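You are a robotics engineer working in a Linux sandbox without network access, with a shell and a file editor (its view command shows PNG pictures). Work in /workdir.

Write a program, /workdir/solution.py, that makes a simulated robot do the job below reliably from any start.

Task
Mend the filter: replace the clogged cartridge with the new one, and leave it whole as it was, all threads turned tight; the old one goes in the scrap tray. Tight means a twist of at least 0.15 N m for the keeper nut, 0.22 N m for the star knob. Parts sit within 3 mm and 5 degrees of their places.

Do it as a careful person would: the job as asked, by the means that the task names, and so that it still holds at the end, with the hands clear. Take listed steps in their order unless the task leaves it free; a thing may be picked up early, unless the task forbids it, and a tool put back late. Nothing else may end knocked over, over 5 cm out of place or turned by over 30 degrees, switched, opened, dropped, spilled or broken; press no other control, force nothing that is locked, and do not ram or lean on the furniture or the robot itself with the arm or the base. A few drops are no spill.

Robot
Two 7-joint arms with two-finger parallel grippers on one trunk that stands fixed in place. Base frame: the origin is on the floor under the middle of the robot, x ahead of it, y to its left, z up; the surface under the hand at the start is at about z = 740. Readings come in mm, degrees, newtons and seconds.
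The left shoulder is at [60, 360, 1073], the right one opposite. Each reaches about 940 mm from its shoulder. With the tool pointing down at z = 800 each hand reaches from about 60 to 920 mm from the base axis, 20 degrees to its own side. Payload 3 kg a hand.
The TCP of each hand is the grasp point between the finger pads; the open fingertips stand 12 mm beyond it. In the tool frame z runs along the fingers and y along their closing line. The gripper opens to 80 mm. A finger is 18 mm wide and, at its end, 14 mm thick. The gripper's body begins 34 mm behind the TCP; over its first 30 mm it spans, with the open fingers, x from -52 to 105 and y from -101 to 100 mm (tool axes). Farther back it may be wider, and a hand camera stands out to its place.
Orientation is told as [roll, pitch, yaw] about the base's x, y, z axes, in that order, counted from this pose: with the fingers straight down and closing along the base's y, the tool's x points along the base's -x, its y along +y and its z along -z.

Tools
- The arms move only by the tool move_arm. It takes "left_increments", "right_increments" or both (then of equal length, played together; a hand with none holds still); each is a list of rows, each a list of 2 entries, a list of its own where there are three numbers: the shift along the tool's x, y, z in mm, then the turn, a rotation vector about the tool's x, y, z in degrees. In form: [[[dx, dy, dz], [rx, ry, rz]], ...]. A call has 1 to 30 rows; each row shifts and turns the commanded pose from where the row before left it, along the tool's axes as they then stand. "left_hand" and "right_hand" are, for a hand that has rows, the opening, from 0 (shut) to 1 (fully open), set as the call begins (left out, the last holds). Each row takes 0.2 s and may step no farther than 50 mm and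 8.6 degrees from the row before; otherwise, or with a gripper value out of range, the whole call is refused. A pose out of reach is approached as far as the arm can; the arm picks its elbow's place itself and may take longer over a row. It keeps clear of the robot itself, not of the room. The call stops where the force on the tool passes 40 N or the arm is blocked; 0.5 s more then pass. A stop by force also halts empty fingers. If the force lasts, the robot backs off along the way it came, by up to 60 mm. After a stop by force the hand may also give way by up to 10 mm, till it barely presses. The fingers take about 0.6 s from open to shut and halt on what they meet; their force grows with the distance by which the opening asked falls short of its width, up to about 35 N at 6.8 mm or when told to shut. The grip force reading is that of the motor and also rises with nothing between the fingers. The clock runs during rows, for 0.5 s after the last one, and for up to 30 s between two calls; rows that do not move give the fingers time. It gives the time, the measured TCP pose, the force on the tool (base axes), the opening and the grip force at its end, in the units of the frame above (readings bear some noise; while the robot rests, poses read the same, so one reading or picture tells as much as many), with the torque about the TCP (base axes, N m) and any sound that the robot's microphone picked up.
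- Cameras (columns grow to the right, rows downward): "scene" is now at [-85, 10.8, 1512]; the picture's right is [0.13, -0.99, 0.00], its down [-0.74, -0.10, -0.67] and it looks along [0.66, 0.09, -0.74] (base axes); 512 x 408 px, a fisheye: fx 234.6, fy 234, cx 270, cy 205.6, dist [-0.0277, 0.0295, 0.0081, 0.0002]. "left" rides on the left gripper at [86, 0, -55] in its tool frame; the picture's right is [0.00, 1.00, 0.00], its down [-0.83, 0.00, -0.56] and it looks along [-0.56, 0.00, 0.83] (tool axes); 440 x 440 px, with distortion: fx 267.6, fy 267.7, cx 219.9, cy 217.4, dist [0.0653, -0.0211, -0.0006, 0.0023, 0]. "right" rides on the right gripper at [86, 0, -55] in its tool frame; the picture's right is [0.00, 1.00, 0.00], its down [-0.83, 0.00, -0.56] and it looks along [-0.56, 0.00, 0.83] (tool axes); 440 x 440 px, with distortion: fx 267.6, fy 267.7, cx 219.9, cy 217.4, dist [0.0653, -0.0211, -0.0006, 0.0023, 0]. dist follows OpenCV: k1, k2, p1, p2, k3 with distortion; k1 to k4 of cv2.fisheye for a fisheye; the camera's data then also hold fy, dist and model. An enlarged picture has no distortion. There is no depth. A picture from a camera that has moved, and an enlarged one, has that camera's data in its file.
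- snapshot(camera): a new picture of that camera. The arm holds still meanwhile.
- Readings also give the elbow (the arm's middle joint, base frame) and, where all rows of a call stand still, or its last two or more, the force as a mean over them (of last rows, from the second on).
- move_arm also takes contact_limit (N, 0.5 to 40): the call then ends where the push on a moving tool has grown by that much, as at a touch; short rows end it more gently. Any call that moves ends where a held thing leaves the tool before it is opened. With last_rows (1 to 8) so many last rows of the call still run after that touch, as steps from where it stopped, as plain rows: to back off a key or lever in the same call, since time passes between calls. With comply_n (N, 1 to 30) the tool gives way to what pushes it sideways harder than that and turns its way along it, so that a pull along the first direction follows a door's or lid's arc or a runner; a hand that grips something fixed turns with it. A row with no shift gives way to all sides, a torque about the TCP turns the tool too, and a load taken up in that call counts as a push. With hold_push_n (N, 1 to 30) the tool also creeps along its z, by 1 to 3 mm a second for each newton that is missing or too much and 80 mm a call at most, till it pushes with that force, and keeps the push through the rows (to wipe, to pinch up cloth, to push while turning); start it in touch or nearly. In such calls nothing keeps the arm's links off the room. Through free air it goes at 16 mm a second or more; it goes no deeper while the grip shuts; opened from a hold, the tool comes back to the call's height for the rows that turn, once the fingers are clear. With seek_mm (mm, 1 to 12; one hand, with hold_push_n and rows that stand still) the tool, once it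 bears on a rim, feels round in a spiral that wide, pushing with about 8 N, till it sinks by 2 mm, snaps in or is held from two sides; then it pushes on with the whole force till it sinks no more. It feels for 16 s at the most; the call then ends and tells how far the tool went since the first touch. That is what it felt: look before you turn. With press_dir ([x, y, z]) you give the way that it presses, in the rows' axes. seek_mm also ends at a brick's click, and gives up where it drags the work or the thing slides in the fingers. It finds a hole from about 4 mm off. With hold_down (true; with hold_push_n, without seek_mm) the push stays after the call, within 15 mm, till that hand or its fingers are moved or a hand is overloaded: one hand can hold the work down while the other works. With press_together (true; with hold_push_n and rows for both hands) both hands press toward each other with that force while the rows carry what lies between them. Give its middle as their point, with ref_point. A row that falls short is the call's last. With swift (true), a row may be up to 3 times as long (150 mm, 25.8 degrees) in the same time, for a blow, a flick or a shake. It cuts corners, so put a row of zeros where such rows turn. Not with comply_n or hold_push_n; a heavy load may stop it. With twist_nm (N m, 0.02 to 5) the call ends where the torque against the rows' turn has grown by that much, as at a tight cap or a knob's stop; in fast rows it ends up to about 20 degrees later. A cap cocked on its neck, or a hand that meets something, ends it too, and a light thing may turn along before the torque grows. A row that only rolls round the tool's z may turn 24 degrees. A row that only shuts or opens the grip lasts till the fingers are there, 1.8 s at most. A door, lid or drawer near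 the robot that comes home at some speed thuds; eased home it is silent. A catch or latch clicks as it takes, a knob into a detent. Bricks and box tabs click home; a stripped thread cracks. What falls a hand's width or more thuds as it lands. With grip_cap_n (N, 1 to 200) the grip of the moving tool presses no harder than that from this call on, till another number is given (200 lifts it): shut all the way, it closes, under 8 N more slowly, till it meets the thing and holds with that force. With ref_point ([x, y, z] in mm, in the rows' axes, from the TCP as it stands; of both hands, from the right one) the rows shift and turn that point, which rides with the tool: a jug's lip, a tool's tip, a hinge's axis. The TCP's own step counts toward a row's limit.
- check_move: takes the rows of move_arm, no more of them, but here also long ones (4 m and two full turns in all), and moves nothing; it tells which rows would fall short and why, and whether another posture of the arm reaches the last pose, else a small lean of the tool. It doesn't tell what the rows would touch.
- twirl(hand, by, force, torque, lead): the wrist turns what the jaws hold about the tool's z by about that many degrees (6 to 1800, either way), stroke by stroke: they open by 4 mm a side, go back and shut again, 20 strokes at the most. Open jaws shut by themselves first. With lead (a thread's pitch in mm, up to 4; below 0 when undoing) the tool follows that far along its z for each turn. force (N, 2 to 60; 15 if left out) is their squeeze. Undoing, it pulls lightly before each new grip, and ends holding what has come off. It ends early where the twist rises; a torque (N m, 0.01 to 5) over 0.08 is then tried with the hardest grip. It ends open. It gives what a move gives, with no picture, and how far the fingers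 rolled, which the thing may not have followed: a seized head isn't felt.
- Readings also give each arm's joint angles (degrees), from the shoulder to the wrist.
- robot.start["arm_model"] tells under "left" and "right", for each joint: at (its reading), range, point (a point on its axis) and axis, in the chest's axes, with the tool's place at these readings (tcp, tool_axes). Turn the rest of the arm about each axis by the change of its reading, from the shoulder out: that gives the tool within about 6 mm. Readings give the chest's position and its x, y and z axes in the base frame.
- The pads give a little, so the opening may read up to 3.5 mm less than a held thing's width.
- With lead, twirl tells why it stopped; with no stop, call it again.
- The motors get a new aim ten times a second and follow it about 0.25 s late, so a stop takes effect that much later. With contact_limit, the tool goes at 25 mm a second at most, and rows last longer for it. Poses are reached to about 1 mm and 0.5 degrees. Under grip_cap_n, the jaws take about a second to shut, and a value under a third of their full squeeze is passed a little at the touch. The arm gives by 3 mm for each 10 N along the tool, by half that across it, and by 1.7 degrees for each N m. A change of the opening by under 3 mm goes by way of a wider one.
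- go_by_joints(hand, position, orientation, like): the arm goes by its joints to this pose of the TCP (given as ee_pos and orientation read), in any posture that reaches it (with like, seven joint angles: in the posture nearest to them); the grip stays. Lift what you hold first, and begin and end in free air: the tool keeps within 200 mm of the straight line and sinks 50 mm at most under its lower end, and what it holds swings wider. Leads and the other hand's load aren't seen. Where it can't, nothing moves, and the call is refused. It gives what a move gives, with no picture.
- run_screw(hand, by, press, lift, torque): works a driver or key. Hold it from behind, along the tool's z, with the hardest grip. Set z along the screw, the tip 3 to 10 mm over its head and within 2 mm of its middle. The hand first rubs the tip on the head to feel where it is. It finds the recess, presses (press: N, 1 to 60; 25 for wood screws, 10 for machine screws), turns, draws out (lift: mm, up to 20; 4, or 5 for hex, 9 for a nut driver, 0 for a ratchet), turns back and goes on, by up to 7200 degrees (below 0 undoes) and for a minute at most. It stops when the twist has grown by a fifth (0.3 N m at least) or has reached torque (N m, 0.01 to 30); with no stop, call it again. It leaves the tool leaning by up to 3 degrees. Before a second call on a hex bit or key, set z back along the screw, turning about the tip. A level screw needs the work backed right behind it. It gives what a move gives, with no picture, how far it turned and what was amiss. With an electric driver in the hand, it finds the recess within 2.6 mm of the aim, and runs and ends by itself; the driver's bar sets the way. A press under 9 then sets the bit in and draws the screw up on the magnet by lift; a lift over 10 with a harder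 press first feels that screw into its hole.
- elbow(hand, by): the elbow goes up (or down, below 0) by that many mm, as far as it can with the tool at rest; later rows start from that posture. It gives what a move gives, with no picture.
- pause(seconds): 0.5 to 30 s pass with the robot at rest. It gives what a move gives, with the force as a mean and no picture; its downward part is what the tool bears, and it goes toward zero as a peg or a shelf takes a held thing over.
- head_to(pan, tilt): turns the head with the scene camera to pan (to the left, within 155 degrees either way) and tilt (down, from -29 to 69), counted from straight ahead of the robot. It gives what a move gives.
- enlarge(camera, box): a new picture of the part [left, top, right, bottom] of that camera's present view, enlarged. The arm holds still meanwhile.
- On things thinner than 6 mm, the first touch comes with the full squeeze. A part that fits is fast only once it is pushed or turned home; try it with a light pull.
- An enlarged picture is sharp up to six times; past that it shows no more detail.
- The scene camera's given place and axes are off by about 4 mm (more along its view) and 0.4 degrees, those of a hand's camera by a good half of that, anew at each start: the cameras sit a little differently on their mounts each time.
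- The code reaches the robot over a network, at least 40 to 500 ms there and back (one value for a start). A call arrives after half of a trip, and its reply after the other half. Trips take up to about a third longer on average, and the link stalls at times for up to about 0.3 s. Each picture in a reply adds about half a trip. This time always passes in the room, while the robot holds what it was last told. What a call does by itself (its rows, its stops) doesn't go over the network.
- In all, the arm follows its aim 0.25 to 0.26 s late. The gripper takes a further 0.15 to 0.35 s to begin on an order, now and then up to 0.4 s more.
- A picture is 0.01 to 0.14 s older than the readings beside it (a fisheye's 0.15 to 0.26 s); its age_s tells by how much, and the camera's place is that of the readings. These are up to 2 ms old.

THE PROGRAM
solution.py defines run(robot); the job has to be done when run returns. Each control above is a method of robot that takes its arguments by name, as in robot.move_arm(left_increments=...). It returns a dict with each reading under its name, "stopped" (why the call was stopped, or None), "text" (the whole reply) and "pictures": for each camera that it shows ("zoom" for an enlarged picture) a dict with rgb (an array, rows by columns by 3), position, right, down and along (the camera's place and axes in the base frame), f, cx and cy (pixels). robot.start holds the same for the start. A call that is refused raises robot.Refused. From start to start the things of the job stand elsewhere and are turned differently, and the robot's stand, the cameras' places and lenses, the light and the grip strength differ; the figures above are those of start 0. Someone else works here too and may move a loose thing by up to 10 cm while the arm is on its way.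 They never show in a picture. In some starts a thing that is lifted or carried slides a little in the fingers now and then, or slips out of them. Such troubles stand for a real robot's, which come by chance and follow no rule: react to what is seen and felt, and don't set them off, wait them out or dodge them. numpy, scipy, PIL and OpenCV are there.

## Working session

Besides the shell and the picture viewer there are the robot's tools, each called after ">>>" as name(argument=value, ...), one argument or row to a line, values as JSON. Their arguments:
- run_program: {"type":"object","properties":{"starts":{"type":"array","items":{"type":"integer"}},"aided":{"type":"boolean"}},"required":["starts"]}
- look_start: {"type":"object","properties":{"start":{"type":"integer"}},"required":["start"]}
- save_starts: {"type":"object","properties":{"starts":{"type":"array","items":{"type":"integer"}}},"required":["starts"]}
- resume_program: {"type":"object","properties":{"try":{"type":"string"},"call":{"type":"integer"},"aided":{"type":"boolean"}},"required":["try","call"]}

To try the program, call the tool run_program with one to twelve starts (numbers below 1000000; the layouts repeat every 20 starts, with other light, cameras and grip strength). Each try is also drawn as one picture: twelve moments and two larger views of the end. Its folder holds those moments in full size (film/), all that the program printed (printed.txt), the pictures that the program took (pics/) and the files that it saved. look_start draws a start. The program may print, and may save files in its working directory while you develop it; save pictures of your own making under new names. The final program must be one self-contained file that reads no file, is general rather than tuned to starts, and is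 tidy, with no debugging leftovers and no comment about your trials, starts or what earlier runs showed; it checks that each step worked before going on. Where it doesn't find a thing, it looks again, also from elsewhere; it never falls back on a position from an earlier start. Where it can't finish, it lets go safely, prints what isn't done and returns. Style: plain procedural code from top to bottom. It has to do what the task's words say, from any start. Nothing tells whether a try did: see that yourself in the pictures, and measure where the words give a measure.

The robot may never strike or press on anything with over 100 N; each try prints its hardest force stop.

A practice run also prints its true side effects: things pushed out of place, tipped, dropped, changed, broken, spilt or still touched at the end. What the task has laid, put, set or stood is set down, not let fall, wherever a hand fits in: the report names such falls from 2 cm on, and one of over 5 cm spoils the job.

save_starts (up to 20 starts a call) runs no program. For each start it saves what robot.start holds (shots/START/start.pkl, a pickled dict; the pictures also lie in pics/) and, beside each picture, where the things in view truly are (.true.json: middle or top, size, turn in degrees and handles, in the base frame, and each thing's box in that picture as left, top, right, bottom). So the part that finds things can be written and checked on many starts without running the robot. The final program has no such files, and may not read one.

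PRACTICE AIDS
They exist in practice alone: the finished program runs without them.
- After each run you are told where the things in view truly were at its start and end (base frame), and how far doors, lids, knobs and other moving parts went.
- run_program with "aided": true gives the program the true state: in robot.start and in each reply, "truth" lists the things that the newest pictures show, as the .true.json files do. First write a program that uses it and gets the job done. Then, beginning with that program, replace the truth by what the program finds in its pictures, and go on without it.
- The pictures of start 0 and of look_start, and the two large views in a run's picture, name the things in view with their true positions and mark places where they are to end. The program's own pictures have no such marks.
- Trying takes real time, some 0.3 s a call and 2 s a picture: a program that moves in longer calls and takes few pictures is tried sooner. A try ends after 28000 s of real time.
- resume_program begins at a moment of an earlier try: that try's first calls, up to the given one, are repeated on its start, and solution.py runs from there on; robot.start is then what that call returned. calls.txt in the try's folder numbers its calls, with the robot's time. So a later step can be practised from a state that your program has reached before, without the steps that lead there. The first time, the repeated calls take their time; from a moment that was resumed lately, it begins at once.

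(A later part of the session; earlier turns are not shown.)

```bash
cd /workdir && sed -n 1,520p solution.py
```

```text
"""Replace the clogged cartridge of the rain water filter.

All parts sit on one upright rod. The star knob, the collar and the bowl are held from above.
The parts below them are held with a leaning hand, so that the rod passes beside the palm.
Lengths are in mm, angles in degrees; a hand's pose is [x, y, z, roll, pitch, yaw], the yaw unwrapped.
A part's pose is (foot, axis): the middle of its lower face and the way to its upper one.
"""
import itertools

import cv2
import numpy as np
from scipy.ndimage import distance_transform_edt, map_coordinates
from scipy.optimize import least_squares
from scipy.spatial.transform import Rotation

UP = np.array([0.0, 0.0, 1.0])
TOOL_DOWN = np.diag([-1.0, 1.0, -1.0])
SIDE = {"left": 1, "right": -1}
OTHER = {"left": "right", "right": "left"}
STILL = [[0, 0, 0], [0, 0, 0]]
FULL_OPENING = 80.0
CAMERA_AT = np.array([86.0, 0.0, -55.0])
SHOULDER = np.array([60.0, 360.0, 1073.0])
ARM_SPAN, WRIST_BACK, WRIST_ASIDE = 702.0, 207.0, 88.0
REST_POSTURE = [0, -32, 0, 140, 0, 70, 0]
FARTHEST_ACROSS = 230.0
ROUGH_TABLE_HEIGHT = 740.0
TRAVEL_SPEED, CARRY_SPEED, SLOW_SPEED, FEEL_SPEED, CREEP_SPEED = 200, 140, 50, 22, 8
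HOVER, OVER_ROD, BACK_OFF = 45.0, 18.0, 20.0
ATTEMPTS = 8

# drums: (radius, from, to) of the opaque cylinders, the one with the hole first; seat: height of the
# foot over the table when fitted; hold: height of the TCP over the foot; pitch: lean of the hand;
# lead, thread, tight: a thread's pitch, its length and the twist that the task asks for.
PARTS = {
    "star knob": dict(drums=[(16.5, 0, 16)], hole=4.2, colour="black", seat=166, hold=15, pitch=0,
                      lead=1.25, thread=8, tight=0.22),
    "sealing collar": dict(drums=[(12.9, 0, 9)], hole=4.7, colour="red", seat=157, hold=14.2, pitch=0),
    "filter bowl": dict(drums=[(16, 113, 127), (37, 109, 113)], hole=4.7, colour="blue", seat=30,
                        hold=128, pitch=0),
    "keeper nut": dict(drums=[(15.8, 0, 14)], hole=5.1, colour="white", seat=116, hold=17, pitch=43,
                       lead=1.5, thread=9.5, tight=0.15),
    "carbon block": dict(drums=[(26, 0, 36)], hole=6.2, colour="black", seat=80, hold=24, pitch=43),
    "clogged cartridge": dict(drums=[(26, 0, 50)], hole=6.2, colour="brown", seat=30, hold=44, pitch=68),
    "new cartridge": dict(drums=[(26, 0, 50)], hole=6.2, colour="white", seat=30, hold=41, pitch=68),
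}
ROD_TOP = 180.0
TRAY_SIZE, TRAY_RIM, TRAY_FLOOR = np.array([110.0, 130.0]), 25.0, 4.0
LEAFLET_WIDTH, LEAFLET_DEPTH, LEAFLET_HEIGHT = 420.0, 200.0, 270.0

# The map of the table, as seen from above.
CELL = 4.0
GRID = np.stack(np.meshgrid(np.arange(160, 1240, CELL), np.arange(-800, 900, CELL), [0.0], indexing="ij"), -1)[:, :, 0]


class Slipped(Exception):
    """The held part has left the fingers."""


class Trouble(Exception):
    """A step did not work."""



# ---------------------------------------------------------------- geometry

def unit(v):
    return v / np.maximum(np.linalg.norm(v, axis=-1, keepdims=True), 1e-9)


def heading(degrees):
    a = np.radians(degrees)
    return np.stack([np.cos(a), np.sin(a), 0 * a], -1)


def bearing(v):
    return float(np.degrees(np.arctan2(v[1], v[0])))


def apart(a, b):
    """Distance as seen from above."""
    return np.linalg.norm(np.asarray(a)[..., :2] - np.asarray(b)[..., :2], axis=-1)


def at_height(p, z):
    return np.array([p[0], p[1], z], float)


def tool_axes(turn):
    return Rotation.from_euler("xyz", turn, degrees=True).as_matrix() @ TOOL_DOWN


def radius(name):
    return max(drum[0] for drum in PARTS[name]["drums"])


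def height(name):
    return PARTS[name]["drums"][0][2]


def middle(name):
    """The height of the middle of the drum that the fingers hold."""
    return sum(PARTS[name]["drums"][0][1:]) / 2


def width(name):
    """What the fingers span on the part."""
    return 2 * PARTS[name]["drums"][0][0]


def tilt_of(axis):
    return float(np.degrees(np.arccos(np.clip(axis[2], -1, 1))))


def box_points(xs, ys, zs, step):
    ticks = [np.linspace(lo, hi, int(abs(hi - lo) / step) + 2) for lo, hi in (xs, ys, zs)]
    return np.array(list(itertools.product(*ticks)))


def drum_points(drum, foot, axis):
    """Points on both rims of a drum."""
    r, low, high = drum
    rim = r * heading(np.arange(0, 360, 15))[:, :2] @ np.linalg.svd(axis[None])[2][1:]
    return np.vstack([foot + low * axis + rim, foot + high * axis + rim])


def hull_points(name, foot, axis):
    return drum_points((radius(name), 0, height(name)), foot, axis)


# ---------------------------------------------------------------- pictures

def project(view, points):
    local = (points - view["eye"]) @ view["axes"]
    return local[..., :2] / np.maximum(local[..., 2:], 1.0) * view["f"] + view["centre"]


def sample(image, pixels, outside=0.0):
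    return map_coordinates(image, [pixels[..., 1], pixels[..., 0]], order=1, cval=outside)


def blank(image, view, points, value=0):
    """Paint over what the points span in the view."""
    corners = np.clip(project(view, points), -5000, 5000)
    cv2.fillConvexPoly(image, cv2.convexHull(np.round(corners).astype(np.int32)), value)


def remount(view, mount):
    """The view with the camera's mounting error (shift, rotation vector) taken out."""
    eye, axes = view["given"]
    return dict(view, eye=eye + axes @ mount[:3], axes=axes @ Rotation.from_rotvec(mount[3:]).as_matrix())


def make_view(reply, camera, mount):
    """A picture without distortion, with a mask of what the camera's own gripper does not hide."""
    pic = reply["pictures"][camera]
    lens = np.array([[pic["f"], 0, pic["cx"]], [0, pic.get("fy", pic["f"]), pic["cy"]], [0, 0, 1]])
    size = pic["rgb"].shape[1::-1]
    model = cv2.fisheye if pic.get("model") == "fisheye" else cv2
    dist = np.array(pic.get("dist", [0] * 4), float)
    maps = model.initUndistortRectifyMap(lens, dist, np.eye(3), lens, size, cv2.CV_32F)
    rgb = cv2.remap(np.asarray(pic["rgb"], np.float32), *maps, cv2.INTER_LINEAR, borderMode=cv2.BORDER_REPLICATE)
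    given = np.array(pic["position"], float), np.stack([pic["right"], pic["down"], pic["along"]], 1)
    free = np.zeros(size[::-1], np.float32)
    free[2:-2, 2:-2] = 1
    view = remount(dict(rgb=rgb, f=np.diag(lens)[:2], centre=lens[:2, 2], given=given, free=free, made={}), mount)
    if camera in SIDE:
        tcp, tool = np.array(reply[camera + "_ee_pos"]), tool_axes(reply[camera + "_orientation"])
        gap = reply[camera + "_opening"] / 2
        pad = box_points((-10, 10), (gap - 0.5, gap + 15.5), (-8, 13), 99)
        root = box_points((-12, 12), (gap + 11, gap + 28), (-36, -20), 99)
        shank = np.vstack([box_points((-10, 10), (gap + 7, gap + 16), (-8, -4), 99), root])
        palm = box_points((-18, 20), (0, 100), (-50, -32), 99)
        for solid, side in itertools.product((pad, shank, palm), (1, -1)):
            blank(free, view, tcp + (solid * [1, side, 1]) @ tool.T)
    return view


def from_above(view, image, z):
    """The image laid on the map, as if all that it shows were at height z."""
    return sample(image * view["free"], project(view, GRID + z * UP))


def likeness(job, view, colour):
    """How much each pixel has the colour, 0 to 1. The table sets what counts as grey."""
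    pixels = project(view, GRID[job["bare"]][::7] + job["table"] * UP)
    columns, rows = pixels[sample(view["free"], pixels) > 0.5].astype(int).T
    grey = np.median(view["rgb"][rows, columns] if len(rows) > 50 else view["rgb"].reshape(-1, 3), 0)
    shade = (cv2.GaussianBlur(view["rgb"], (0, 0), 0.7) + 5) / (grey + 5)
    r, g, b = np.moveaxis(shade, -1, 0)
    low, high = shade.min(2), shade.max(2)
    nearby = cv2.medianBlur((np.clip(low[::4, ::4], 0.6, 1) * 250).astype(np.uint8), 41) / 250
    light = cv2.resize(nearby, low.shape[::-1])
    tests = {
        "black": lambda: [(0.85 - high) / 0.45, (0.26 - high + low) / 0.1],
        "white": lambda: [(low / light - 1.12) / 0.3, (1.45 - high / low) / 0.15],
        "grey": lambda: [(low - 0.45) / 0.1, (1.9 - high) / 0.1, (1.2 - high / low) / 0.06],
        "blue": lambda: [(b / r - 1.35) / 0.4, (b / g - 1.1) / 0.2],
        "green": lambda: [(g / r - 1.15) / 0.2, (g / b - 1.15) / 0.2],
        "orange": lambda: [(r / b - 2) / 0.6, (r / g - 1.45) / 0.25, (r - 0.6) / 0.2],
        "red": lambda: [(r / g - 1.9) / 0.9, (r - 0.6) / 0.2],
        "brown": lambda: [(r / b - 1.4) / 0.4, (r / g - 1.15) / 0.15, np.maximum(2 - r / g, 0.8 - r) / 0.25],
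    }
    return np.clip(np.min(tests[colour](), 0), 0, 1).astype(np.float32)


def edge_map(view, blur):
    """Gradient tensor (xx, xy, yy), scaled to be near 1 on the crest of any clear edge."""
    if blur not in view["made"]:
        smooth = cv2.GaussianBlur(np.sqrt(view["rgb"] + 10), (0, 0), blur)
        gx, gy = cv2.Sobel(smooth, -1, 1, 0) / 8, cv2.Sobel(smooth, -1, 0, 1) / 8
        xx, xy, yy = (gx * gx).sum(2), (gx * gy).sum(2), (gy * gy).sum(2)
        span = 2 * int(2 * blur) + 1
        crest = cv2.GaussianBlur(cv2.dilate(xx + yy, np.ones((span, span))), (0, 0), blur) + (0.2 / blur) ** 2
        view["made"][blur] = xx / crest, xy / crest, yy / crest
    return view["made"][blur]


def outline(name, feet, axes, eye):
    """For many poses at once: points on the part's edges, steps along these, and which ones show."""
    feet, axes = feet[:, None], axes[:, None]
    rise = np.sum((eye - feet) * axes, -1, keepdims=True)
    out = eye - feet - rise * axes
    away = np.linalg.norm(out, axis=-1, keepdims=True)
    front = unit(out)
    across = np.cross(axes, front)
    angle = np.linspace(0, 2 * np.pi, 41)[:-1, None]
    spoke = np.cos(angle) * front + np.sin(angle) * across
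    along = np.cross(axes, spoke) * angle[1]
    pieces = []
    for r, low, high in PARTS[name]["drums"]:
        near = away * np.cos(angle) > r
        pieces.append((feet + high * axes + r * spoke, r * along, near | (rise > high)))
        pieces.append((feet + low * axes + r * spoke, r * along, near | (rise < low)))
        cos = np.minimum(r / np.maximum(away, 1e-6), 1)
        levels = low + (high - low) * (np.arange(8)[:, None] + 0.5) / 8
        for side in (1, -1):
            flank = feet + r * (cos * front + side * np.sqrt(1 - cos ** 2) * across)
            pieces.append((flank + levels * axes, axes * (high - low) / 8, away > r))
    hole, ends = PARTS[name]["hole"], (height(name), PARTS[name]["drums"][-1][1])
    mouth, far_end = np.where(rise > height(name), *ends), np.where(rise < height(name), *ends)
    facing = (rise > height(name)) | (rise < 0)
    rim, step = hole * spoke[:, ::2], 3 * hole * along[:, ::2]
    passage = rim + (out - rim) * (ends[0] - ends[1]) / (abs(rise - far_end) + 1e-6)
    pieces.append((feet + mouth * axes + rim, step, facing))
    pieces.append((feet + far_end * axes + rim, step, facing & (np.linalg.norm(passage, axis=-1, keepdims=True) < hole)))
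    points = np.concatenate([p for p, _, _ in pieces], 1)
    steps = np.concatenate([np.broadcast_to(s, p.shape) for p, s, _ in pieces], 1)
    shows = np.concatenate([np.broadcast_to(v[..., 0], p.shape[:2]) for p, _, v in pieces], 1)
    return points, steps, shows


def edge_score(view, name, feet, axes, blur):
    """The share of the part's edges, for each pose, that the picture bears out."""
    points, steps, shows = outline(name, feet, axes, view["eye"])
    pixels = project(view, points)
    run = project(view, points + 0.1 * steps) - pixels
    weight = np.linalg.norm(run, axis=-1) * shows
    tx, ty = np.moveaxis(unit(run), -1, 0)
    xx, xy, yy = (sample(m, pixels) for m in edge_map(view, blur))
    strength = np.maximum((ty * ty - tx * tx) * (xx - yy) - 4 * tx * ty * xy, 0) / np.sqrt(xx + yy + 1e-6)
    seen = weight * sample(view["free"], pixels)
    return (strength * seen).sum(1) / np.maximum(seen.sum(1), 0.45 * weight.sum(1) + 1e-9)


def fit(views, name, pose_of, spans):
    """Search, coarse to fine, for the numbers within +-spans whose pose_of matches the edges best.

    One unit of each number should move the edges by about a millimetre. Gives foot, axis and score.
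    """
    spans = np.array(spans, float)
    beam = np.zeros((1, len(spans)))
    foot, axis = (v[0] for v in pose_of(beam))
    pixel = min(np.linalg.norm(foot + height(name) * axis - v["eye"]) / v["f"][0] for v in views)
    step, reach = 3.0 * pixel, spans
    while np.prod(2 * np.ceil(reach / step) + 1) > 3000:
        step *= 1.2
    while True:
        ticks = [np.arange(-n, n + 1) * step for n in np.ceil(reach / step - 1e-6)]
        trial = (beam[:, None] + np.array(list(itertools.product(*ticks)))).reshape(-1, len(spans))
        trial = np.unique(np.clip(trial, -spans, spans).round(4), axis=0)
        feet, axes = pose_of(trial)
        blur = float(np.clip(np.round(0.6 * step / pixel), 1, 4))
        score = np.mean([edge_score(v, name, feet, axes, blur) for v in views], 0)
        order = np.argsort(-score)
        if step < 0.15 * pixel:
            return feet[order[0]], axes[order[0]], score[order[0]]
        beam = trial[order[:6 if step > pixel else 2]]
        step /= 2
        reach = np.full(len(spans), step)


def fit_upright(views, name, foot, spans):
    """Fit a standing part near foot; spans has x and y, or x, y and z."""
    def pose_of(q):
        return foot + q @ np.eye(3)[:len(spans)], np.tile(UP, (len(q), 1))
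    return fit(views, name, pose_of, spans)


def fit_lying(views, name, centre, yaw, span, yaw_span):
    """Fit a part on its side, with the middle of its first drum near centre."""
    def pose_of(q):
        axes = heading(yaw + 3 * q[:, 2])
        return centre + q[:, :2] @ np.eye(3)[:2] - middle(name) * axes, axes
    return fit(views, name, pose_of, [span, span, yaw_span / 3])


def colour_match(view, like, name, foot, axis):
    """How much more of the part's colour lies within its outline than around it."""
    inside = np.zeros(like.shape, np.uint8)
    for drum in PARTS[name]["drums"]:
        blank(inside, view, drum_points(drum, foot, axis), 1)
    around = (cv2.dilate(inside, np.ones((9, 9))) - inside) * view["free"]
    seen = inside * view["free"]
    return (like * seen).sum() / max(seen.sum(), 0.5 * inside.sum(), 50) - (like * around).sum() / (around.sum() + 1)


def solve_mount(views, guess, doubt):
    """From views of the knob on the filter: the camera's mounting error, the knob's top, the misfit."""
    mount, top, rise = np.zeros(6), guess, height("star knob") * UP
    for spans in ([12, 12, 9], [2, 2], [1, 1]):
        fits = [fit_upright([remount(v, mount)], "star knob", top - rise, spans) for v in views]
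        marks = [(v, project(remount(v, mount), foot + rise)) for v, (foot, _, score) in zip(views, fits) if score > 0.35]
        if len(marks) < max(3, len(views) - 2):
            return mount, top, np.inf

        def misses(x):
            pixels = [project(remount(v, x[:6]), x[6:]) - mark for v, mark in marks]
            return np.r_[np.ravel(pixels) / 0.6, x[:3] / 2.5, x[3:6] / 0.005, (x[6:] - guess) / doubt]

        best = least_squares(misses, np.r_[mount, top], loss="soft_l1", x_scale=[1] * 3 + [0.005] * 3 + [1] * 3)
        mount, top = best.x[:6], best.x[6:]
    return mount, top, 0.6 * np.mean(abs(best.fun[:-9]))


# ---------------------------------------------------------------- the scene camera

def spot_filter(job, view):
    """The place on the table with a blue base, a blue lid and a black knob over it, or None."""
    blue, black = likeness(job, view, "blue"), likeness(job, view, "black")
    marks = [(blue, (-25, y, 140), 1) for y in (-20, 0, 20)] + [(blue, (0, y, 140), 1) for y in (-28, 28)]
    marks += [(blue, (-15, y, z), 1) for y in (-37, 37) for z in (15, 30)] + [(black, (0, 0, 178), 2)]
    marks += [(blue, (0, y, z), -1) for y in (-50, 50) for z in (90, 140)]
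    marks += [(blue, (0, 0, 200), -1), (blue, (-62, 0, 0), -1), (black, (0, 0, 215), -1)]
    places = GRID[(GRID[..., 0] < 1000) & (abs(GRID[..., 1]) < 500)] + job["table"] * UP
    score = sum(weight * sample(image, project(view, places + offset)) for image, offset, weight in marks)
    best = places[np.argmax(score)]
    return places[(score > score.max() - 1) & (apart(places, best) < 20)].mean(0) if score.max() > 6 else None


def spot_tray(job, view):
    """The middle and the yaw of the orange scrap tray, or None."""
    orange = from_above(view, likeness(job, view, "orange"), job["table"] + 0.7 * TRAY_RIM) > 0.5
    orange = cv2.morphologyEx(orange.astype(np.uint8), cv2.MORPH_CLOSE, np.ones((3, 3)))
    count, labels, stats, _ = cv2.connectedComponentsWithStats(orange)
    trays = []
    for label in range(1, count):
        if stats[label, cv2.CC_STAT_AREA] * CELL ** 2 > 0.4 * TRAY_SIZE.prod():
            centre, size, yaw = cv2.minAreaRect(GRID[labels == label][:, :2].astype(np.float32))
            if abs(np.sort(size) - TRAY_SIZE).max() < 25:
                trays.append((at_height(centre, job["table"]), (yaw + 45) % 90 - 45))
    return min(trays, key=lambda tray: apart(tray[0], job["rod"]), default=None)


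def leaflet_heights(job, view):
    """The map of the leaflet, a leaning white board, from the bright straight edge at its foot."""
    light = cv2.GaussianBlur(np.log(from_above(view, view["rgb"].mean(2), job["table"]) + 20), (0, 0), 1)
    edge = np.clip(cv2.Sobel(light, -1, 0, 1) / 8, -0.05, 0.1)
    edge[(abs(GRID - job["rod"] - [150, 0, 0])[..., :2] > [270, 620]).any(2)] = 0
    along = np.arange(-LEAFLET_WIDTH / 2, LEAFLET_WIDTH / 2, CELL)[:, None]
    found = []
    for yaw in range(-40, 41, 2):
        line = np.zeros((121, 121), np.float32)
        line[tuple(np.round(60 + along * heading(yaw + 90)[:2] / CELL).astype(int).T)] = 1 / len(along)
        score = cv2.filter2D(edge, -1, line, borderType=cv2.BORDER_CONSTANT)
        found.append((score.max(), yaw, GRID.reshape(-1, 3)[score.argmax()]))
    score, yaw, centre = max(found)
    depth, aside = (GRID - centre) @ heading(yaw), (GRID - centre) @ heading(yaw + 90)
    inside = (abs(aside) < LEAFLET_WIDTH / 2 + 15) & (depth < LEAFLET_DEPTH) & (score > 0.02)
    return np.clip(2.8 * (depth + CELL), 0, LEAFLET_HEIGHT) * inside


def chart_table(job, view):
    """Note where the table is bare, and how high the leaflet, the hoses and the filter's base stand."""
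    offset, away = GRID - job["rod"], apart(GRID, job["rod"])
    hoses = from_above(view, likeness(job, view, "green"), job["table"] + 18) > 0.5
    hoses |= (abs(offset[..., 0] - 90) < 90) & (abs(offset[..., 1]) < 28)
    lugs = (abs(offset[..., 0]) < 12) & (abs(offset[..., 1]) < 68)
    layers = [leaflet_heights(job, view), 30 * hoses, 10 * lugs, 36 * (away < 47), ROD_TOP * (away < 8)]
    job["fixed"] = np.max(layers, 0).astype(np.float32)
    grey = from_above(view, likeness(job, view, "grey"), job["table"])
    rows = grey[:, abs(offset[0, :, 1]) < 300].mean(1) > 0.3
    columns = grey[abs(offset[:, 0, 0] + 200) < 80].mean(0) > 0.6
    job["top"] = np.outer(rows, columns)
    job["bare"] = job["top"] & (job["fixed"] == 0)


# ---------------------------------------------------------------- the map

def cells(points):
    """The map's row and column under each point."""
    index = np.round((points[..., :2] - GRID[0, 0, :2]) / CELL).astype(int)
    return tuple(np.moveaxis(np.clip(index, 0, np.array(GRID.shape[:2]) - 1), -1, 0))


def depth_in_tray(job, points):
    """How far the points lie inside the tray's outer rim; below 0 outside."""
    centre, yaw = job["tray"]
    local = (points - centre) @ heading(np.array([yaw, yaw + 90])).T
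    return (TRAY_SIZE / 2 - abs(local)).min(-1)


def floor_at(job, point):
    return job["table"] + TRAY_FLOOR * (depth_in_tray(job, point) > 0)


def height_map(job, without=None):
    """How high things stand over the table, leaving out the held part and the one named."""
    depth = depth_in_tray(job, GRID)
    heights = np.maximum(job["fixed"], TRAY_RIM * ((depth > -2) & (depth < 6))).astype(np.float32)
    for name, (foot, axis) in job["where"].items():
        for r, _, top in PARTS[name]["drums"] if name != without else []:
            points = drum_points((r, 0, top), foot, axis)
            hull = cv2.convexHull(np.stack(cells(points)[::-1], 1).astype(np.int32))
            layer = cv2.fillConvexPoly(np.zeros_like(heights), hull, float(points[:, 2].max() - job["table"]))
            heights = np.maximum(heights, layer)
    return heights


def widened(heights, margin):
    """The map with all things made wider by the margin and higher by half of it."""
    size = 2 * int(margin / CELL) + 1
    wide = cv2.dilate(heights, cv2.getStructuringElement(cv2.MORPH_ELLIPSE, (size, size)))
    return wide + 0.5 * margin * (wide > 0)


def fit_tray(job, view):
    """The tray near where it was, orange inside its outline and grey outside: (score, middle, yaw)."""
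    vote = (likeness(job, view, "orange") - likeness(job, view, "grey")) * view["free"]
    if job["held"]:
        blank(vote, view, hull_points(job["held"]["name"], *held_pose(job)))
    sides, shares = np.repeat(np.arange(4), 8), np.tile(np.linspace(-0.4, 0.4, 8), 4)
    out, along = TRAY_SIZE[sides % 2] / 2, TRAY_SIZE[1 - sides % 2] * shares
    (centre, yaw), best = job["tray"], np.zeros(3)
    for step, counts in ((12, (11, 11, 3)), (4, (3, 3, 3)), (1, (3, 3, 3))):
        trial = best + step * np.array(list(itertools.product(*(range(-n, n + 1) for n in counts))))
        facing = yaw + trial[:, 2:] + 90 * sides
        normal = heading(facing)
        rim = centre + trial[:, None] * [1, 1, 0] + out[:, None] * normal + along[:, None] * heading(facing + 90)
        rim[..., 2] += TRAY_RIM * (np.sum((view["eye"] - rim) * normal, -1) < 0)
        score = np.mean([np.sign(by) * sample(vote, project(view, rim - by * normal))
                         for by in (-18, -8, -2, 2, 8, 18)], (0, 2)) - np.linalg.norm(trial, axis=1) / 5000
        best = trial[score.argmax()]
    return score.max(), centre + best * [1, 1, 0], yaw + best[2]


def open_pixels(job, view, name):
    """Where the picture shows the table top, and none of the other things that the map holds."""
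    heights = widened(height_map(job, name), 2 * CELL) * (depth_in_tray(job, GRID) < -10)
    rows, columns = view["free"].shape
    pixels = np.stack(np.meshgrid(np.arange(1, columns, 3), np.arange(1, rows, 3)), -1)
    rays = np.dstack([(pixels - view["centre"]) / view["f"], np.ones(pixels.shape[:2])]) @ view["axes"].T
    rays /= np.maximum(-rays[..., 2:], 0.05)
    drop = view["eye"][2] - job["table"]
    shows = job["top"][cells(view["eye"] + rays * drop)]
    for z in np.arange(0, min(drop, LEAFLET_HEIGHT), 6):
        shows &= heights[cells(view["eye"] + rays * (drop - z))] <= z
    return cv2.resize(shows.astype(np.float32), (columns, rows)) * cv2.erode(view["free"], np.ones((9, 9)))


def fit_loose(job, view, like, name, point):
    """The best pose, standing or lying, of a part seen toward the point: (score, foot, axis)."""
    floor, ray, span = floor_at(job, point), point - view["eye"], radius(name) + 3
    standing = point + ray * (floor + (middle(name) + height(name)) / 2 - point[2]) / ray[2]
    lying = point + ray * (floor + radius(name) - point[2]) / ray[2]
    fits = [fit_upright([view], name, at_height(standing, floor), [span, span])]
    yaws = range(0, 360 if name == "filter bowl" else 180, 90)
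    fits += [fit_lying([view], name, lying, yaw, leeway, 48) for yaw in yaws for leeway in (span, span / 3)]
    rated = [(score + min(colour_match(view, like, name, foot, axis) - 0.3, 0), foot, axis) for foot, axis, score in fits]
    return max(rated, key=lambda rating: rating[0] + 0.05 * rating[2][2])


def find_part(job, view, name):
    """The pose of a part that stands or lies anywhere on the table, or None."""
    like = likeness(job, view, PARTS[name]["colour"]) * open_pixels(job, view, name)
    level = job["table"] + (middle(name) + radius(name)) / 2
    chart, size = from_above(view, like, level), int(1.5 * radius(name) / CELL) | 1
    blobs = cv2.blur(chart, (size, size)) - cv2.blur(chart, (3 * size, 3 * size))
    rated = []
    while len(rated) < 4 and blobs.max() > 0.15:
        point = GRID.reshape(-1, 3)[blobs.argmax()] + level * UP
        blobs[apart(GRID, point) < 2.5 * radius(name)] = 0
        rated.append(fit_loose(job, view, like, name, point))
    score, foot, axis = max(rated, key=lambda rating: rating[0], default=(0, None, None))
    return (foot, axis) if score > 0.5 else None


# ---------------------------------------------------------------- moving a hand

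def act(job, control, **arguments):
    """Call a control of the robot, keep its readings, and notice when the held part is gone."""
    try:
        reply = getattr(job["robot"], control)(**arguments)
    except job["robot"].Refused as why:
        raise Trouble(f"{control} was refused: {why}") from why
    job["readings"].update(reply)
    held = job["held"]
    if held and (reading(job, held["hand"], "opening") < held["span"] - 7 or "left the tool" in reply["text"]):
        job["last seen"][held["name"]] = held_pose(job)[0]
        job["held"] = None
        raise Slipped(f"the {held['name']} slipped out of the fingers")
    return reply


def reading(job, hand, what):
    return np.array(job["readings"][f"{hand}_{what}"], float)


def hand_pose(job, hand):
    pose = np.r_[reading(job, hand, "ee_pos") + job["bias"][hand], reading(job, hand, "orientation")]
```

```bash
cd /workdir && sed -n 520,1000p solution.py
```

```text
    pose = np.r_[reading(job, hand, "ee_pos") + job["bias"][hand], reading(job, hand, "orientation")]
    pose[5] += 360 * np.round((job["yaw"][hand] - pose[5]) / 360)
    return pose


def held_pose(job, pose=None):
    """The pose of the held part, with the hand as it stands or at the given pose."""
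    held = job["held"]
    pose = hand_pose(job, held["hand"]) if pose is None else pose
    return pose[:3] + tool_axes(pose[3:]) @ held["foot"], tool_axes(pose[3:]) @ held["axis"]


def raised(pose, by):
    return pose + by * np.eye(6)[2]


def shoulder(hand):
    return SHOULDER * [1, SIDE[hand], 1]


def in_reach(hand, pose, spare=0):
    """Whether the arm spans the way from the shoulder to the wrist, which sits off the tool's axis."""
    along = tool_axes(pose[3:])[:, 2]
    way = pose[:3] - WRIST_BACK * along - shoulder(hand)
    return np.hypot(np.linalg.norm(np.cross(way, along)) - WRIST_ASIDE, way @ along) < ARM_SPAN - spare


def hand_shape(opening):
    """Points on the fingers, the palm, the box and the camera on it, and the last link, in tool axes."""
    gap = opening / 2
    finger = np.vstack([box_points((-9, 9), (gap, gap + 14), (-6, 12), 7),
                        box_points((-11, 11), (gap + 10, gap + 28), (-35, -18), 12)])
    link = np.vstack([45 * heading(np.arange(0, 360, 20)) - z * UP for z in range(108, 210, 20)])
    return np.vstack([finger, finger * [1, -1, 1], box_points((-17, 17), (-102, 102), (-105, -35), 18),
                      box_points((-52.5, -31), (-15, 15), (-81, -46), 12),
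                      box_points((70, 108), (-13, 13), (-82, -70), 14), box_points((75, 89), (-13, 13), (-58, -49), 14),
                      box_points((26, 70), (-10, 10), (-88, -69), 20), link])


def hand_points(hand, pose, shape):
    """The shape at the pose, with the underside of the wrist and of the forearm, whose end bulges to one side."""
    axes = tool_axes(pose[3:])
    wrist = pose[:3] - WRIST_BACK * axes[:, 2]
    halfway = (shoulder(hand) - wrist) / 2
    hinge = unit(np.cross(axes[:, 2], halfway + np.sqrt(max(400 ** 2 - halfway @ halfway, 100 ** 2)) * UP))
    balls = [way * unit(at_height(halfway, 0)) for way in (0, 85, 170)]
    balls.append(WRIST_ASIDE * np.cross(hinge, axes[:, 2]) + 80 * hinge)
    ring = heading(np.arange(0, 360, 20))
    cap = np.vstack([70 * ring - 15 * UP, 58 * ring - 42 * UP, 40 * ring - 58 * UP, 18 * ring[::3] - 68 * UP])
    return np.vstack([pose[:3] + shape @ axes.T] + [wrist + ball + cap for ball in balls])


def rows_along(stations):
    rows = []
    for here, there in zip(stations, stations[1:]):
        axes = tool_axes(here[3:])
        turn = Rotation.from_matrix(axes.T @ tool_axes(there[3:])).as_rotvec(degrees=True)
        rows.append([((there[:3] - here[:3]) @ axes).tolist(), turn.tolist()])
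    return rows


def eased(rows):
    """Shares of a way that would take so many rows at full speed, with a gentle start and end."""
    shares = np.r_[0.35, 0.75, np.ones(max(0, int(np.ceil(rows - 2.3)))), 0.7, 0.35, 0.15]
    return shares / shares.sum() if rows > 1 else np.array([0.7, 0.3])


def play(job, hand, rows, opening=None, **limits):
    """Run the rows; tells whether one of the limits ended them."""
    grip = {} if opening is None else {hand + "_hand": float(min(opening / FULL_OPENING, 1))}
    for first in range(0, len(rows), 30):
        reply = act(job, "move_arm", **{hand + "_increments": rows[first:first + 30]}, **grip, **limits)
        if "out of reach" in reply["text"] or (reply["stopped"] and not limits):
            raise Trouble(f"the {hand} arm did not get through: {reply['stopped'] or 'out of reach'}")
        if reply["stopped"]:
            return True
    return False


def follow(job, hand, path, speed=TRAVEL_SPEED, **options):
    """Go through the poses of the path, from where the hand stands."""
    path = np.vstack([hand_pose(job, hand), path])
    steps = np.diff(path, axis=0)
    rows = np.maximum(np.linalg.norm(steps[:, :3], axis=1) / (0.2 * speed), np.linalg.norm(steps[:, 3:], axis=1) / 7.5)
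    marks = np.r_[0, np.cumsum(rows + 1e-6)]
    ticks = np.r_[0, np.cumsum(eased(marks[-1]))] * marks[-1]
    job["yaw"][hand] = (path[0, 5] + path[-1, 5]) / 2
    return play(job, hand, rows_along(np.stack([np.interp(ticks, marks, c) for c in path.T], 1)), **options)


def feel_down(job, hand, aim, limit, leeway, beyond=0):
    """Sink to the aim and by beyond past it, creeping at the end; tells whether the hand or its load touched.

    At a touch more than leeway over the aim, or one of the arm, the hand rises again and the aim is shunned.
    """
    start = hand_pose(job, hand)
    for by, speed in ((6, FEEL_SPEED), (-beyond, CREEP_SPEED)):
        touched = follow(job, hand, raised(aim, by), speed, contact_limit=limit)
        if "leant on" in job["readings"]["text"] or (touched and hand_pose(job, hand)[2] > aim[2] + leeway):
            job["shunned"].append(aim)
            follow(job, hand, start, SLOW_SPEED)
            raise Trouble(f"the {hand} arm met something on its way down")
        if touched:
            return True
    return False


def settle(job, hand, aim, within=0.7):
    """Take out what a move has left of its error."""
    for _ in range(3):
        miss = hand_pose(job, hand) - aim
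        if np.linalg.norm(miss * [1, 1, 0.5, 0.6, 0.6, 0.2]) < within:
            return
        follow(job, hand, aim, SLOW_SPEED)


def route(job, hand, aim):
    """Legs that lead to the aim: straight up, across over all that the map holds, and straight down."""
    now = hand_pose(job, hand)
    path = np.linspace(now, aim, int(np.linalg.norm((aim - now) / [20, 20, 60, 8, 8, 8])) + 3)
    shape, held = hand_shape(FULL_OPENING), job["held"]
    if held:
        shape = np.vstack([shape, hull_points(held["name"], held["foot"], held["axis"]), held["foot"]])
    heights = job["table"] + np.maximum(widened(height_map(job), 20), 15)
    for station in path:
        points = hand_points(hand, station, shape)
        station[2] += max(0, (heights[cells(points)] - points[:, 2]).max())
    for _ in range(200):
        path[1:-1, 2] = np.maximum(path[1:-1, 2], (path[:-2, 2] + path[2:, 2]) / 2)
    return [path[:1]] * int(path[0, 2] > now[2] + 1) + [path[1:]] + [aim[None]] * int(path[-1, 2] > aim[2] + 1)


def passable(job, hand, path):
    """Whether the arm says that it can follow the path."""
    path = path[np.unique(np.linspace(0, len(path) - 1, 16).round().astype(int))]
    rows = rows_along(np.vstack([hand_pose(job, hand), path]))
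    return "fall short" not in act(job, "check_move", **{hand + "_increments": rows})["text"]


def travel(job, hand, aim, opening=None):
    """Bring the hand to the aim, with the other one out of the way; tells whether there is a way."""
    if job["busy"] == OTHER[hand]:
        retire(job, OTHER[hand])
    legs = route(job, hand, aim)
    if not passable(job, hand, np.vstack(legs)):
        return False
    job["busy"] = hand
    for leg in legs:
        follow(job, hand, leg, CARRY_SPEED if job["held"] else TRAVEL_SPEED, opening=opening if len(leg) > 1 else None)
    return True


def go(job, hand, aim, opening=None):
    if not travel(job, hand, aim, opening):
        raise Trouble(f"the {hand} arm has no way to {aim[:3].round()}")


def rest_pose(hand):
    return np.r_[shoulder(hand) + [370, 90 * SIDE[hand], 60], 0, 0, 0]


def retire(job, hand):
    """Take an empty hand out of the way, and bring its arm back to an easy posture."""
    rest = rest_pose(hand)
    if not travel(job, hand, rest):
        follow(job, hand, raised(hand_pose(job, hand), max(job["table"] + 280 - hand_pose(job, hand)[2], 0)))
    act(job, "go_by_joints", hand=hand, position=rest[:3].tolist(), orientation=rest[3:].tolist(), like=REST_POSTURE)
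    job["yaw"][hand], job["busy"] = 0.0, None


def ranked(job, options, without=None, least_room=1):
    """The options (dicts with cost, hand, aim and opening) that are in reach and have room, best first."""
    heights = height_map(job, without)
    maps = [job["table"] + 0.5 + widened(heights, margin) for margin in (4, 12, 28)]
    shapes = {opening: hand_shape(opening) for opening in {option["opening"] for option in options}}
    kept = []
    for option in options:
        shunned = any((abs(option["aim"] - aim) < [60, 60, 60, 15, 15, 40]).all() for aim in job["shunned"])
        if in_reach(option["hand"], option["aim"]) and not shunned:
            points = hand_points(option["hand"], option["aim"], shapes[option["opening"]])
            under = cells(points)
            room = sum(bool((points[:, 2] > tops[under]).all()) for tops in maps)
            if room >= least_room:
                kept.append(dict(option, cost=option["cost"] + (3 - room) ** 2))
    return sorted(kept, key=lambda option: option["cost"])


def take_up(job, options, lift=lambda option: 0):
    """Travel to the first option that has a way, staying lift over its aim; gives that option or None."""
    for option in options[:6] + options[6:60:4]:
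        opening = None if job["held"] else option["opening"]
        if travel(job, option["hand"], raised(option["aim"], lift(option)), opening):
            if lift(option) == 0 or passable(job, option["hand"], option["aim"][None]):
                return option
    return None


def let_go(job, hand, opening):
    """Open the fingers; a hand that leans far also backs away, to take its camera off the rod."""
    job["held"] = None
    play(job, hand, [STILL, STILL], opening)
    now = hand_pose(job, hand)
    if now[4] > 55 and apart(now, job["rod"]) < 10:
        follow(job, hand, now + np.r_[BACK_OFF * heading(now[5]), 0, 0, 0], SLOW_SPEED)


# ---------------------------------------------------------------- looking

def look(job, camera):
    act(job, "snapshot", camera=camera)
    view = make_view(job["readings"], camera, job["mount"][camera])
    return dict(view, eye=view["eye"] + job["bias"].get(camera, 0))


def viewpoint(point, turn, distance):
    """The hand's pose from which its camera sees the point at a slant."""
    sight = 0.56 * heading(turn[2]) * (1 if turn[1] < 20 else -1) - 0.83 * UP
    return np.r_[point - distance * sight - tool_axes(turn) @ CAMERA_AT, turn]


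def look_at(job, point, distance, hands=SIDE):
    """A view of the point from whichever of the hands gets one most easily, or None."""
    heights, options = job["table"] + widened(height_map(job), 12), []
    for hand in hands:
        now, ahead = hand_pose(job, hand), bearing(point - shoulder(hand))
        turns = [[0, 0, ahead + aside] for aside in (0, -40, 40, -80, 80)] + [[0, max(now[4], 0), now[5]]]
        for turn, more in itertools.product(turns, (0, 60, 120)):
            aim = viewpoint(point, turn, distance + more)
            line = point + np.arange(120, 260, 15)[:, None] * unit(aim[:3] + tool_axes(turn) @ CAMERA_AT - point)
            hidden = (line[:, 2] < heights[cells(line)]).any()
            cost = np.linalg.norm((aim - now) / [200, 200, 200, 60, 60, 60]) + more / 30 + 8 * hidden
            options.append(dict(cost=cost + 2 * (hand != job["busy"]), hand=hand, aim=aim, opening=FULL_OPENING))
    option = take_up(job, ranked(job, options, least_room=3))
    return option and look(job, option["hand"])


def seat(job, name):
    return job["rod"] + PARTS[name]["seat"] * UP


def is_on_rod(job, name):
    return apart(job["where"][name][0], job["rod"]) < 1


def is_in_tray(job, name):
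    foot, axis = job["where"][name]
    return depth_in_tray(job, foot + middle(name) * axis) > radius(name) - 5


def look_on_rod(job, name):
    """See whether the part is on the rod, and note at what height."""
    job["where"].pop(name, None)
    lowest, highest = seat(job, name), job["rod"] + (ROD_TOP - 3 - PARTS[name]["drums"][-1][1]) * UP
    view = look_at(job, lowest + height(name) * UP, 200, [job["worker"][name]])
    if view is None:
        raise Trouble("no hand can look at the filter")
    foot, _, score = fit([view], name, lambda q: ((lowest + highest) / 2 + q * UP, np.tile(UP, (len(q), 1))),
                         [(highest[2] - lowest[2]) / 2 + 4])
    foot, _, score = fit_upright([view], name, foot, [1, 1, 1])
    match = colour_match(view, likeness(job, view, PARTS[name]["colour"]), name, foot, UP)
    if score + 0.3 * match > 0.47:
        job["where"][name] = at_height(lowest, max(foot[2], lowest[2])), UP
    return name in job["where"]


def locate(job, name):
    """Find a part whose place is not known: where it was last seen first, then all over the table."""
    if name in job["where"]:
        return
    last = at_height(job["last seen"][name], job["table"])
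    if apart(last, job["rod"]) < 30 and look_on_rod(job, name):
        return
    places = [job["rod"] + [x, y, 0] for x in (-250, -60, 140) for y in (-460, -170, 170, 460)]
    places += [job["rod"] + [-200, 0, 0], job["rod"] + [300, -250, 0]]
    visits = [(last, SIDE)] + [(place, SIDE) for place in sorted(places, key=lambda place: apart(place, last))]
    visits[3:3] = [(job["rod"], [hand]) for hand in SIDE]
    for place, hands in visits:
        view = look_at(job, place, 340, hands)
        found = view and find_part(job, view, name)
        if found:
            job["where"][name] = found
            if look_again(job, name, look_at(job, found[0] + middle(name) * found[1], 180)):
                return
    raise Trouble(f"the {name} is not to be found")


def look_again(job, name, view):
    """Bring a loose part's pose up to date from the view; tells whether it shows there."""
    foot, axis = job["where"].pop(name)
    job["last seen"][name] = foot + (middle(name) + (height(name) - middle(name)) * axis[2] / 2) * axis
    if view:
        score, *found = fit_loose(job, view, likeness(job, view, PARTS[name]["colour"]), name, job["last seen"][name])
        found = found if score > 0.52 else find_part(job, view, name) or (found if score > 0.42 else None)
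        if found:
            job["where"][name] = tuple(found)
    return name in job["where"]


def take_stock(job):
    """See where each loose part now is: a fall, a touch or someone else may have moved it."""
    for name in [name for name in job["where"] if not is_on_rod(job, name)]:
        foot, axis = job["where"][name]
        look_again(job, name, look_at(job, foot + middle(name) * axis, 260))
        locate(job, name)


def seen_shift(job, hand, name, foot, axis, resting):
    """How far from the given foot the hand's camera shows a part between its fingers, in tool axes.

    The picture gives the line of sight to its top. On that line a resting part is at its known height,
    and one that hangs has slid down rather than sideways.
    """
    view, axes = look(job, hand), tool_axes(hand_pose(job, hand)[3:])
    eye = view["eye"] - height(name) * axis
    seen, _, score = fit([view], name, lambda q: (foot + q @ axes.T, np.tile(axis, (len(q), 1))), [12, 1.5, 12])
    sight, eye = seen - eye, eye - axes @ job["sighting"].get((hand, PARTS[name]["pitch"]), np.zeros(3))
    weights = [sight * [1, 1, firmness] for firmness in ((25,) if resting else (25, 0.05))]
    seen = min((eye + sight * ((foot - eye) @ w) / (sight @ w) for w in weights), key=lambda point: point[2])
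    return (seen - foot) @ axes * (score > 0.3)


def look_in_hand(job, resting=False):
    """Measure how the held part sits between the fingers: it may have slid there."""
    held = job["held"]
    shift = seen_shift(job, held["hand"], held["name"], *held_pose(job), resting)
    held["foot"] = (held["foot"] + shift) * [1, abs(held["axis"][1]) > 0.7, 1]


def find_tray(job):
    """Note where the tray stands, from a view of the whole of it."""
    for distance in (300, 380, 460):
        view = look_at(job, job["tray"][0], distance, [job["busy"]] if job["held"] else SIDE)
        score, *tray = fit_tray(job, view) if view else [0]
        if score > 0.3:
            job["tray"] = tuple(tray)
            return
    raise Trouble("the scrap tray is not to be found")


# ---------------------------------------------------------------- getting ready

def survey(job):
    """Find the filter and the tray with the scene camera; gives the view in which they show."""
    if job["busy"]:
        retire(job, job["busy"])
    job["where"] = {}
    for hand in SIDE:
        follow(job, hand, rest_pose(hand), opening=FULL_OPENING)
    for pan, tilt in ((0, 46), (20, 46), (-20, 46), (0, 34), (0, 60)):
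        act(job, "head_to", pan=pan, tilt=tilt)
        act(job, "pause", seconds=0.5)
        view = look(job, "scene")
        job["rod"] = spot_filter(job, view)
        job["tray"] = None if job["rod"] is None else spot_tray(job, view)
        if job["tray"]:
            return view
    raise Trouble("the filter or the scrap tray is not in sight")


def place_filter(job, rod, scene):
    """Take the rod's foot as measured, and draw the map anew from the scene view, shifted to agree."""
    job["mount"]["scene"][:3] += (rod - job["rod"]) @ scene["axes"]
    job["rod"], job["table"] = rod, rod[2]
    scene = remount(scene, job["mount"]["scene"])
    chart_table(job, scene)
    job["tray"] = spot_tray(job, scene) or job["tray"]
    job["where"] = {name: (seat(job, name), UP) for name in PARTS if name != "new cartridge"}


def views_from(job, hand, aims, count):
    """Views from the first few of the aims that the hand gets to."""
    views = (look(job, hand) for aim in aims if in_reach(hand, aim, 5) and travel(job, hand, aim))
    return list(itertools.islice(views, count))


def calibrate(job, scene):
    """Measure on the star knob where the filter stands, and the errors of both arms and their cameras."""
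    far = "right" if apart(job["rod"], shoulder("right")) > apart(job["rod"], shoulder("left")) - 20 else "left"
    knob_top = (PARTS["star knob"]["seat"] + height("star knob")) * UP
    views, tops = {}, {}
    place_filter(job, job["rod"], scene)
    for hand in (far, OTHER[far]):
        ahead, side = bearing(job["rod"] - shoulder(hand)), SIDE[hand]
        turns = [[0, 0, ahead]] + [[0, 43, yaw * side] for yaw in (110, 75, 135)]
        views[hand] = views_from(job, hand, [viewpoint(job["rod"] + knob_top, turn, 260) for turn in turns], 2)
        if hand == far:
            foot, _, score = fit_upright(views[hand] or [scene], "filter bowl", seat(job, "filter bowl"), [30, 30, 15])
            if score < 0.25 or not views[hand]:
                raise Trouble(f"the {hand} hand does not get to see the filter")
            place_filter(job, foot - PARTS["filter bowl"]["seat"] * UP, scene)
        turns = [[0, 43, 125 * side], [0, 43, 70 * side]] + [[0, 0, ahead + side * by] for by in (90, 0, -90, -180)]
        turns += [[0, pitch, yaw * side] for pitch, yaw in ((25, 100), (60, 100), (30, 135), (43, 90))]
        views[hand] += views_from(job, hand, [np.r_[job["rod"] + knob_top + 32 * UP, turn] for turn in turns], 6)
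    top, doubt = job["rod"] + knob_top, 10
    for hand in (OTHER[far], far):
        mount, top, misfit = solve_mount(views[hand], top, doubt)
        if misfit > 1.2:
            raise Trouble(f"the {hand} camera's views of the star knob do not agree")
        job["mount"][hand], tops[hand], doubt = mount, top, 1
    top = (tops["left"] + tops["right"]) / 2
    job["bias"] = {hand: top - tops[hand] for hand in SIDE}
    place_filter(job, top - knob_top, scene)


def share_work(job):
    """The hand on the tray's side takes the lower parts; the other one the upper, if it reaches them."""
    lower = "right" if job["tray"][0][1] < job["rod"][1] else "left"
    highest = np.r_[job["rod"] + (ROD_TOP + 20 + PARTS["filter bowl"]["hold"]) * UP, 0, 0, 0]
    upper = OTHER[lower] if in_reach(OTHER[lower], highest) else lower
    job["worker"] = {name: lower if part["pitch"] else upper for name, part in PARTS.items()}
    job["last seen"]["new cartridge"] = job["rod"] + [-30, -200 * SIDE[lower], 0]


# ---------------------------------------------------------------- picking up and setting down

def any_yaws(hand, place, among=range(0, 360, 15)):
    """(cost, yaw) for those ways of reading the yaws that the wrist may be able to take."""
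    ahead = bearing(place - shoulder(hand))
    yaws = [yaw % 360 + lap for yaw in among for lap in (-360, 0)]
    return [(abs(yaw - ahead) / 90, yaw) for yaw in yaws if -200 < SIDE[hand] * (yaw - ahead) < 175]


def working_yaws(job, name, place):
    """(cost, yaw) for the part's own hand at that place, best first."""
    hand, leaning = job["worker"][name], PARTS[name]["pitch"] > 0
    best = 97 * SIDE[hand] if leaning else bearing(place - shoulder(hand))
    turns = np.arange(-32, 50, 8) * -SIDE[hand] if leaning else np.arange(-90, 91, 15)
    return [(abs(by) / 60, best + by) for by in sorted(turns, key=abs)]


def working_grasps(job, name, foot):
    """The grasps of a standing part with which it can be put on the rod. A leaning hand never reaches past the rod."""
    part, hand, offset = PARTS[name], job["worker"][name], foot - job["rod"]
    if -SIDE[hand] * foot[1] > FARTHEST_ACROSS or (part["pitch"] and SIDE[hand] * offset[1] < 0 and offset[0] > -110):
        return []
    return [dict(cost=cost, hand=hand, aim=np.r_[foot + part["hold"] * UP, 0, part["pitch"], yaw],
                 span=width(name), opening=width(name) + 24) for cost, yaw in working_yaws(job, name, foot)]


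def any_grasps(job, name):
    """All grasps of a loose part. One on its side is best taken at a slant, from which it can be stood up."""
    (foot, axis), grasps = job["where"][name], []
    hold = max(0.7 * height(name), PARTS[name]["drums"][0][1] + 17)
    for hand in SIDE:
        if tilt_of(axis) < 1:
            grasps += [(cost + abs(pitch) / 15, hand, foot + hold * UP, pitch, yaw, width(name))
                       for cost, yaw in any_yaws(hand, foot) for pitch in (0, 25, -25)]
            continue
        centre = foot + middle(name) * axis
        centre[2] = max(centre[2], floor_at(job, centre) + 17)
        for cost, yaw in any_yaws(hand, foot, bearing(axis) + np.array([0, 180])):
            grasps.append((cost + 8, hand, centre, 0, yaw, width(name)))
            for pitch in (50, -35, -27):
                back = heading(yaw) * np.sign(pitch)
                if name != "filter bowl" or back @ axis > 0:
                    outward = back @ unit(centre - shoulder(hand))
                    grasps.append((cost + outward, hand, centre + (hold - middle(name)) * back, pitch, yaw, width(name)))
        if height(name) < FULL_OPENING - 20:
            grasps += [(cost + 9, hand, centre + radius(name) / 3 * UP, 0, yaw, height(name))
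                       for cost, yaw in any_yaws(hand, foot, bearing(axis) + np.array([90, 270]))]
    return [dict(cost=cost + apart(place, shoulder(hand)) / 200 + (spare < 20), hand=hand,
                 aim=np.r_[place, 0, pitch, yaw], span=span, opening=span + spare)
            for cost, hand, place, pitch, yaw, span in grasps for spare in (24, 10)]


def close_on(job, hand, name, span):
    """Shut the fingers on the part, with their tips off what lies below, and note how it sits in them."""
    if reading(job, hand, "ft_force")[2] > 2:
        follow(job, hand, raised(hand_pose(job, hand), 1.5), FEEL_SPEED)
    play(job, hand, [STILL, STILL], 0)
    foot, axis = job["where"].pop(name)
    job["last seen"][name] = foot
    if abs(reading(job, hand, "opening") - span + 1) > 4:
        raise Trouble(f"the fingers did not get the {name}")
    pose = hand_pose(job, hand)
    axes = tool_axes(pose[3:])
    centre, axis = (foot + middle(name) * axis - pose[:3]) @ axes * [1, 0, 1], axis @ axes
    axis = unit(axis * ([1, 0, 1] if abs(axis[1]) < 0.7 else [0, 1, 0]))
    if axis[2] > 0 and name != "filter bowl":
        axis = -axis
    job["held"] = dict(name=name, hand=hand, span=span, foot=centre - middle(name) * axis, axis=axis)
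```

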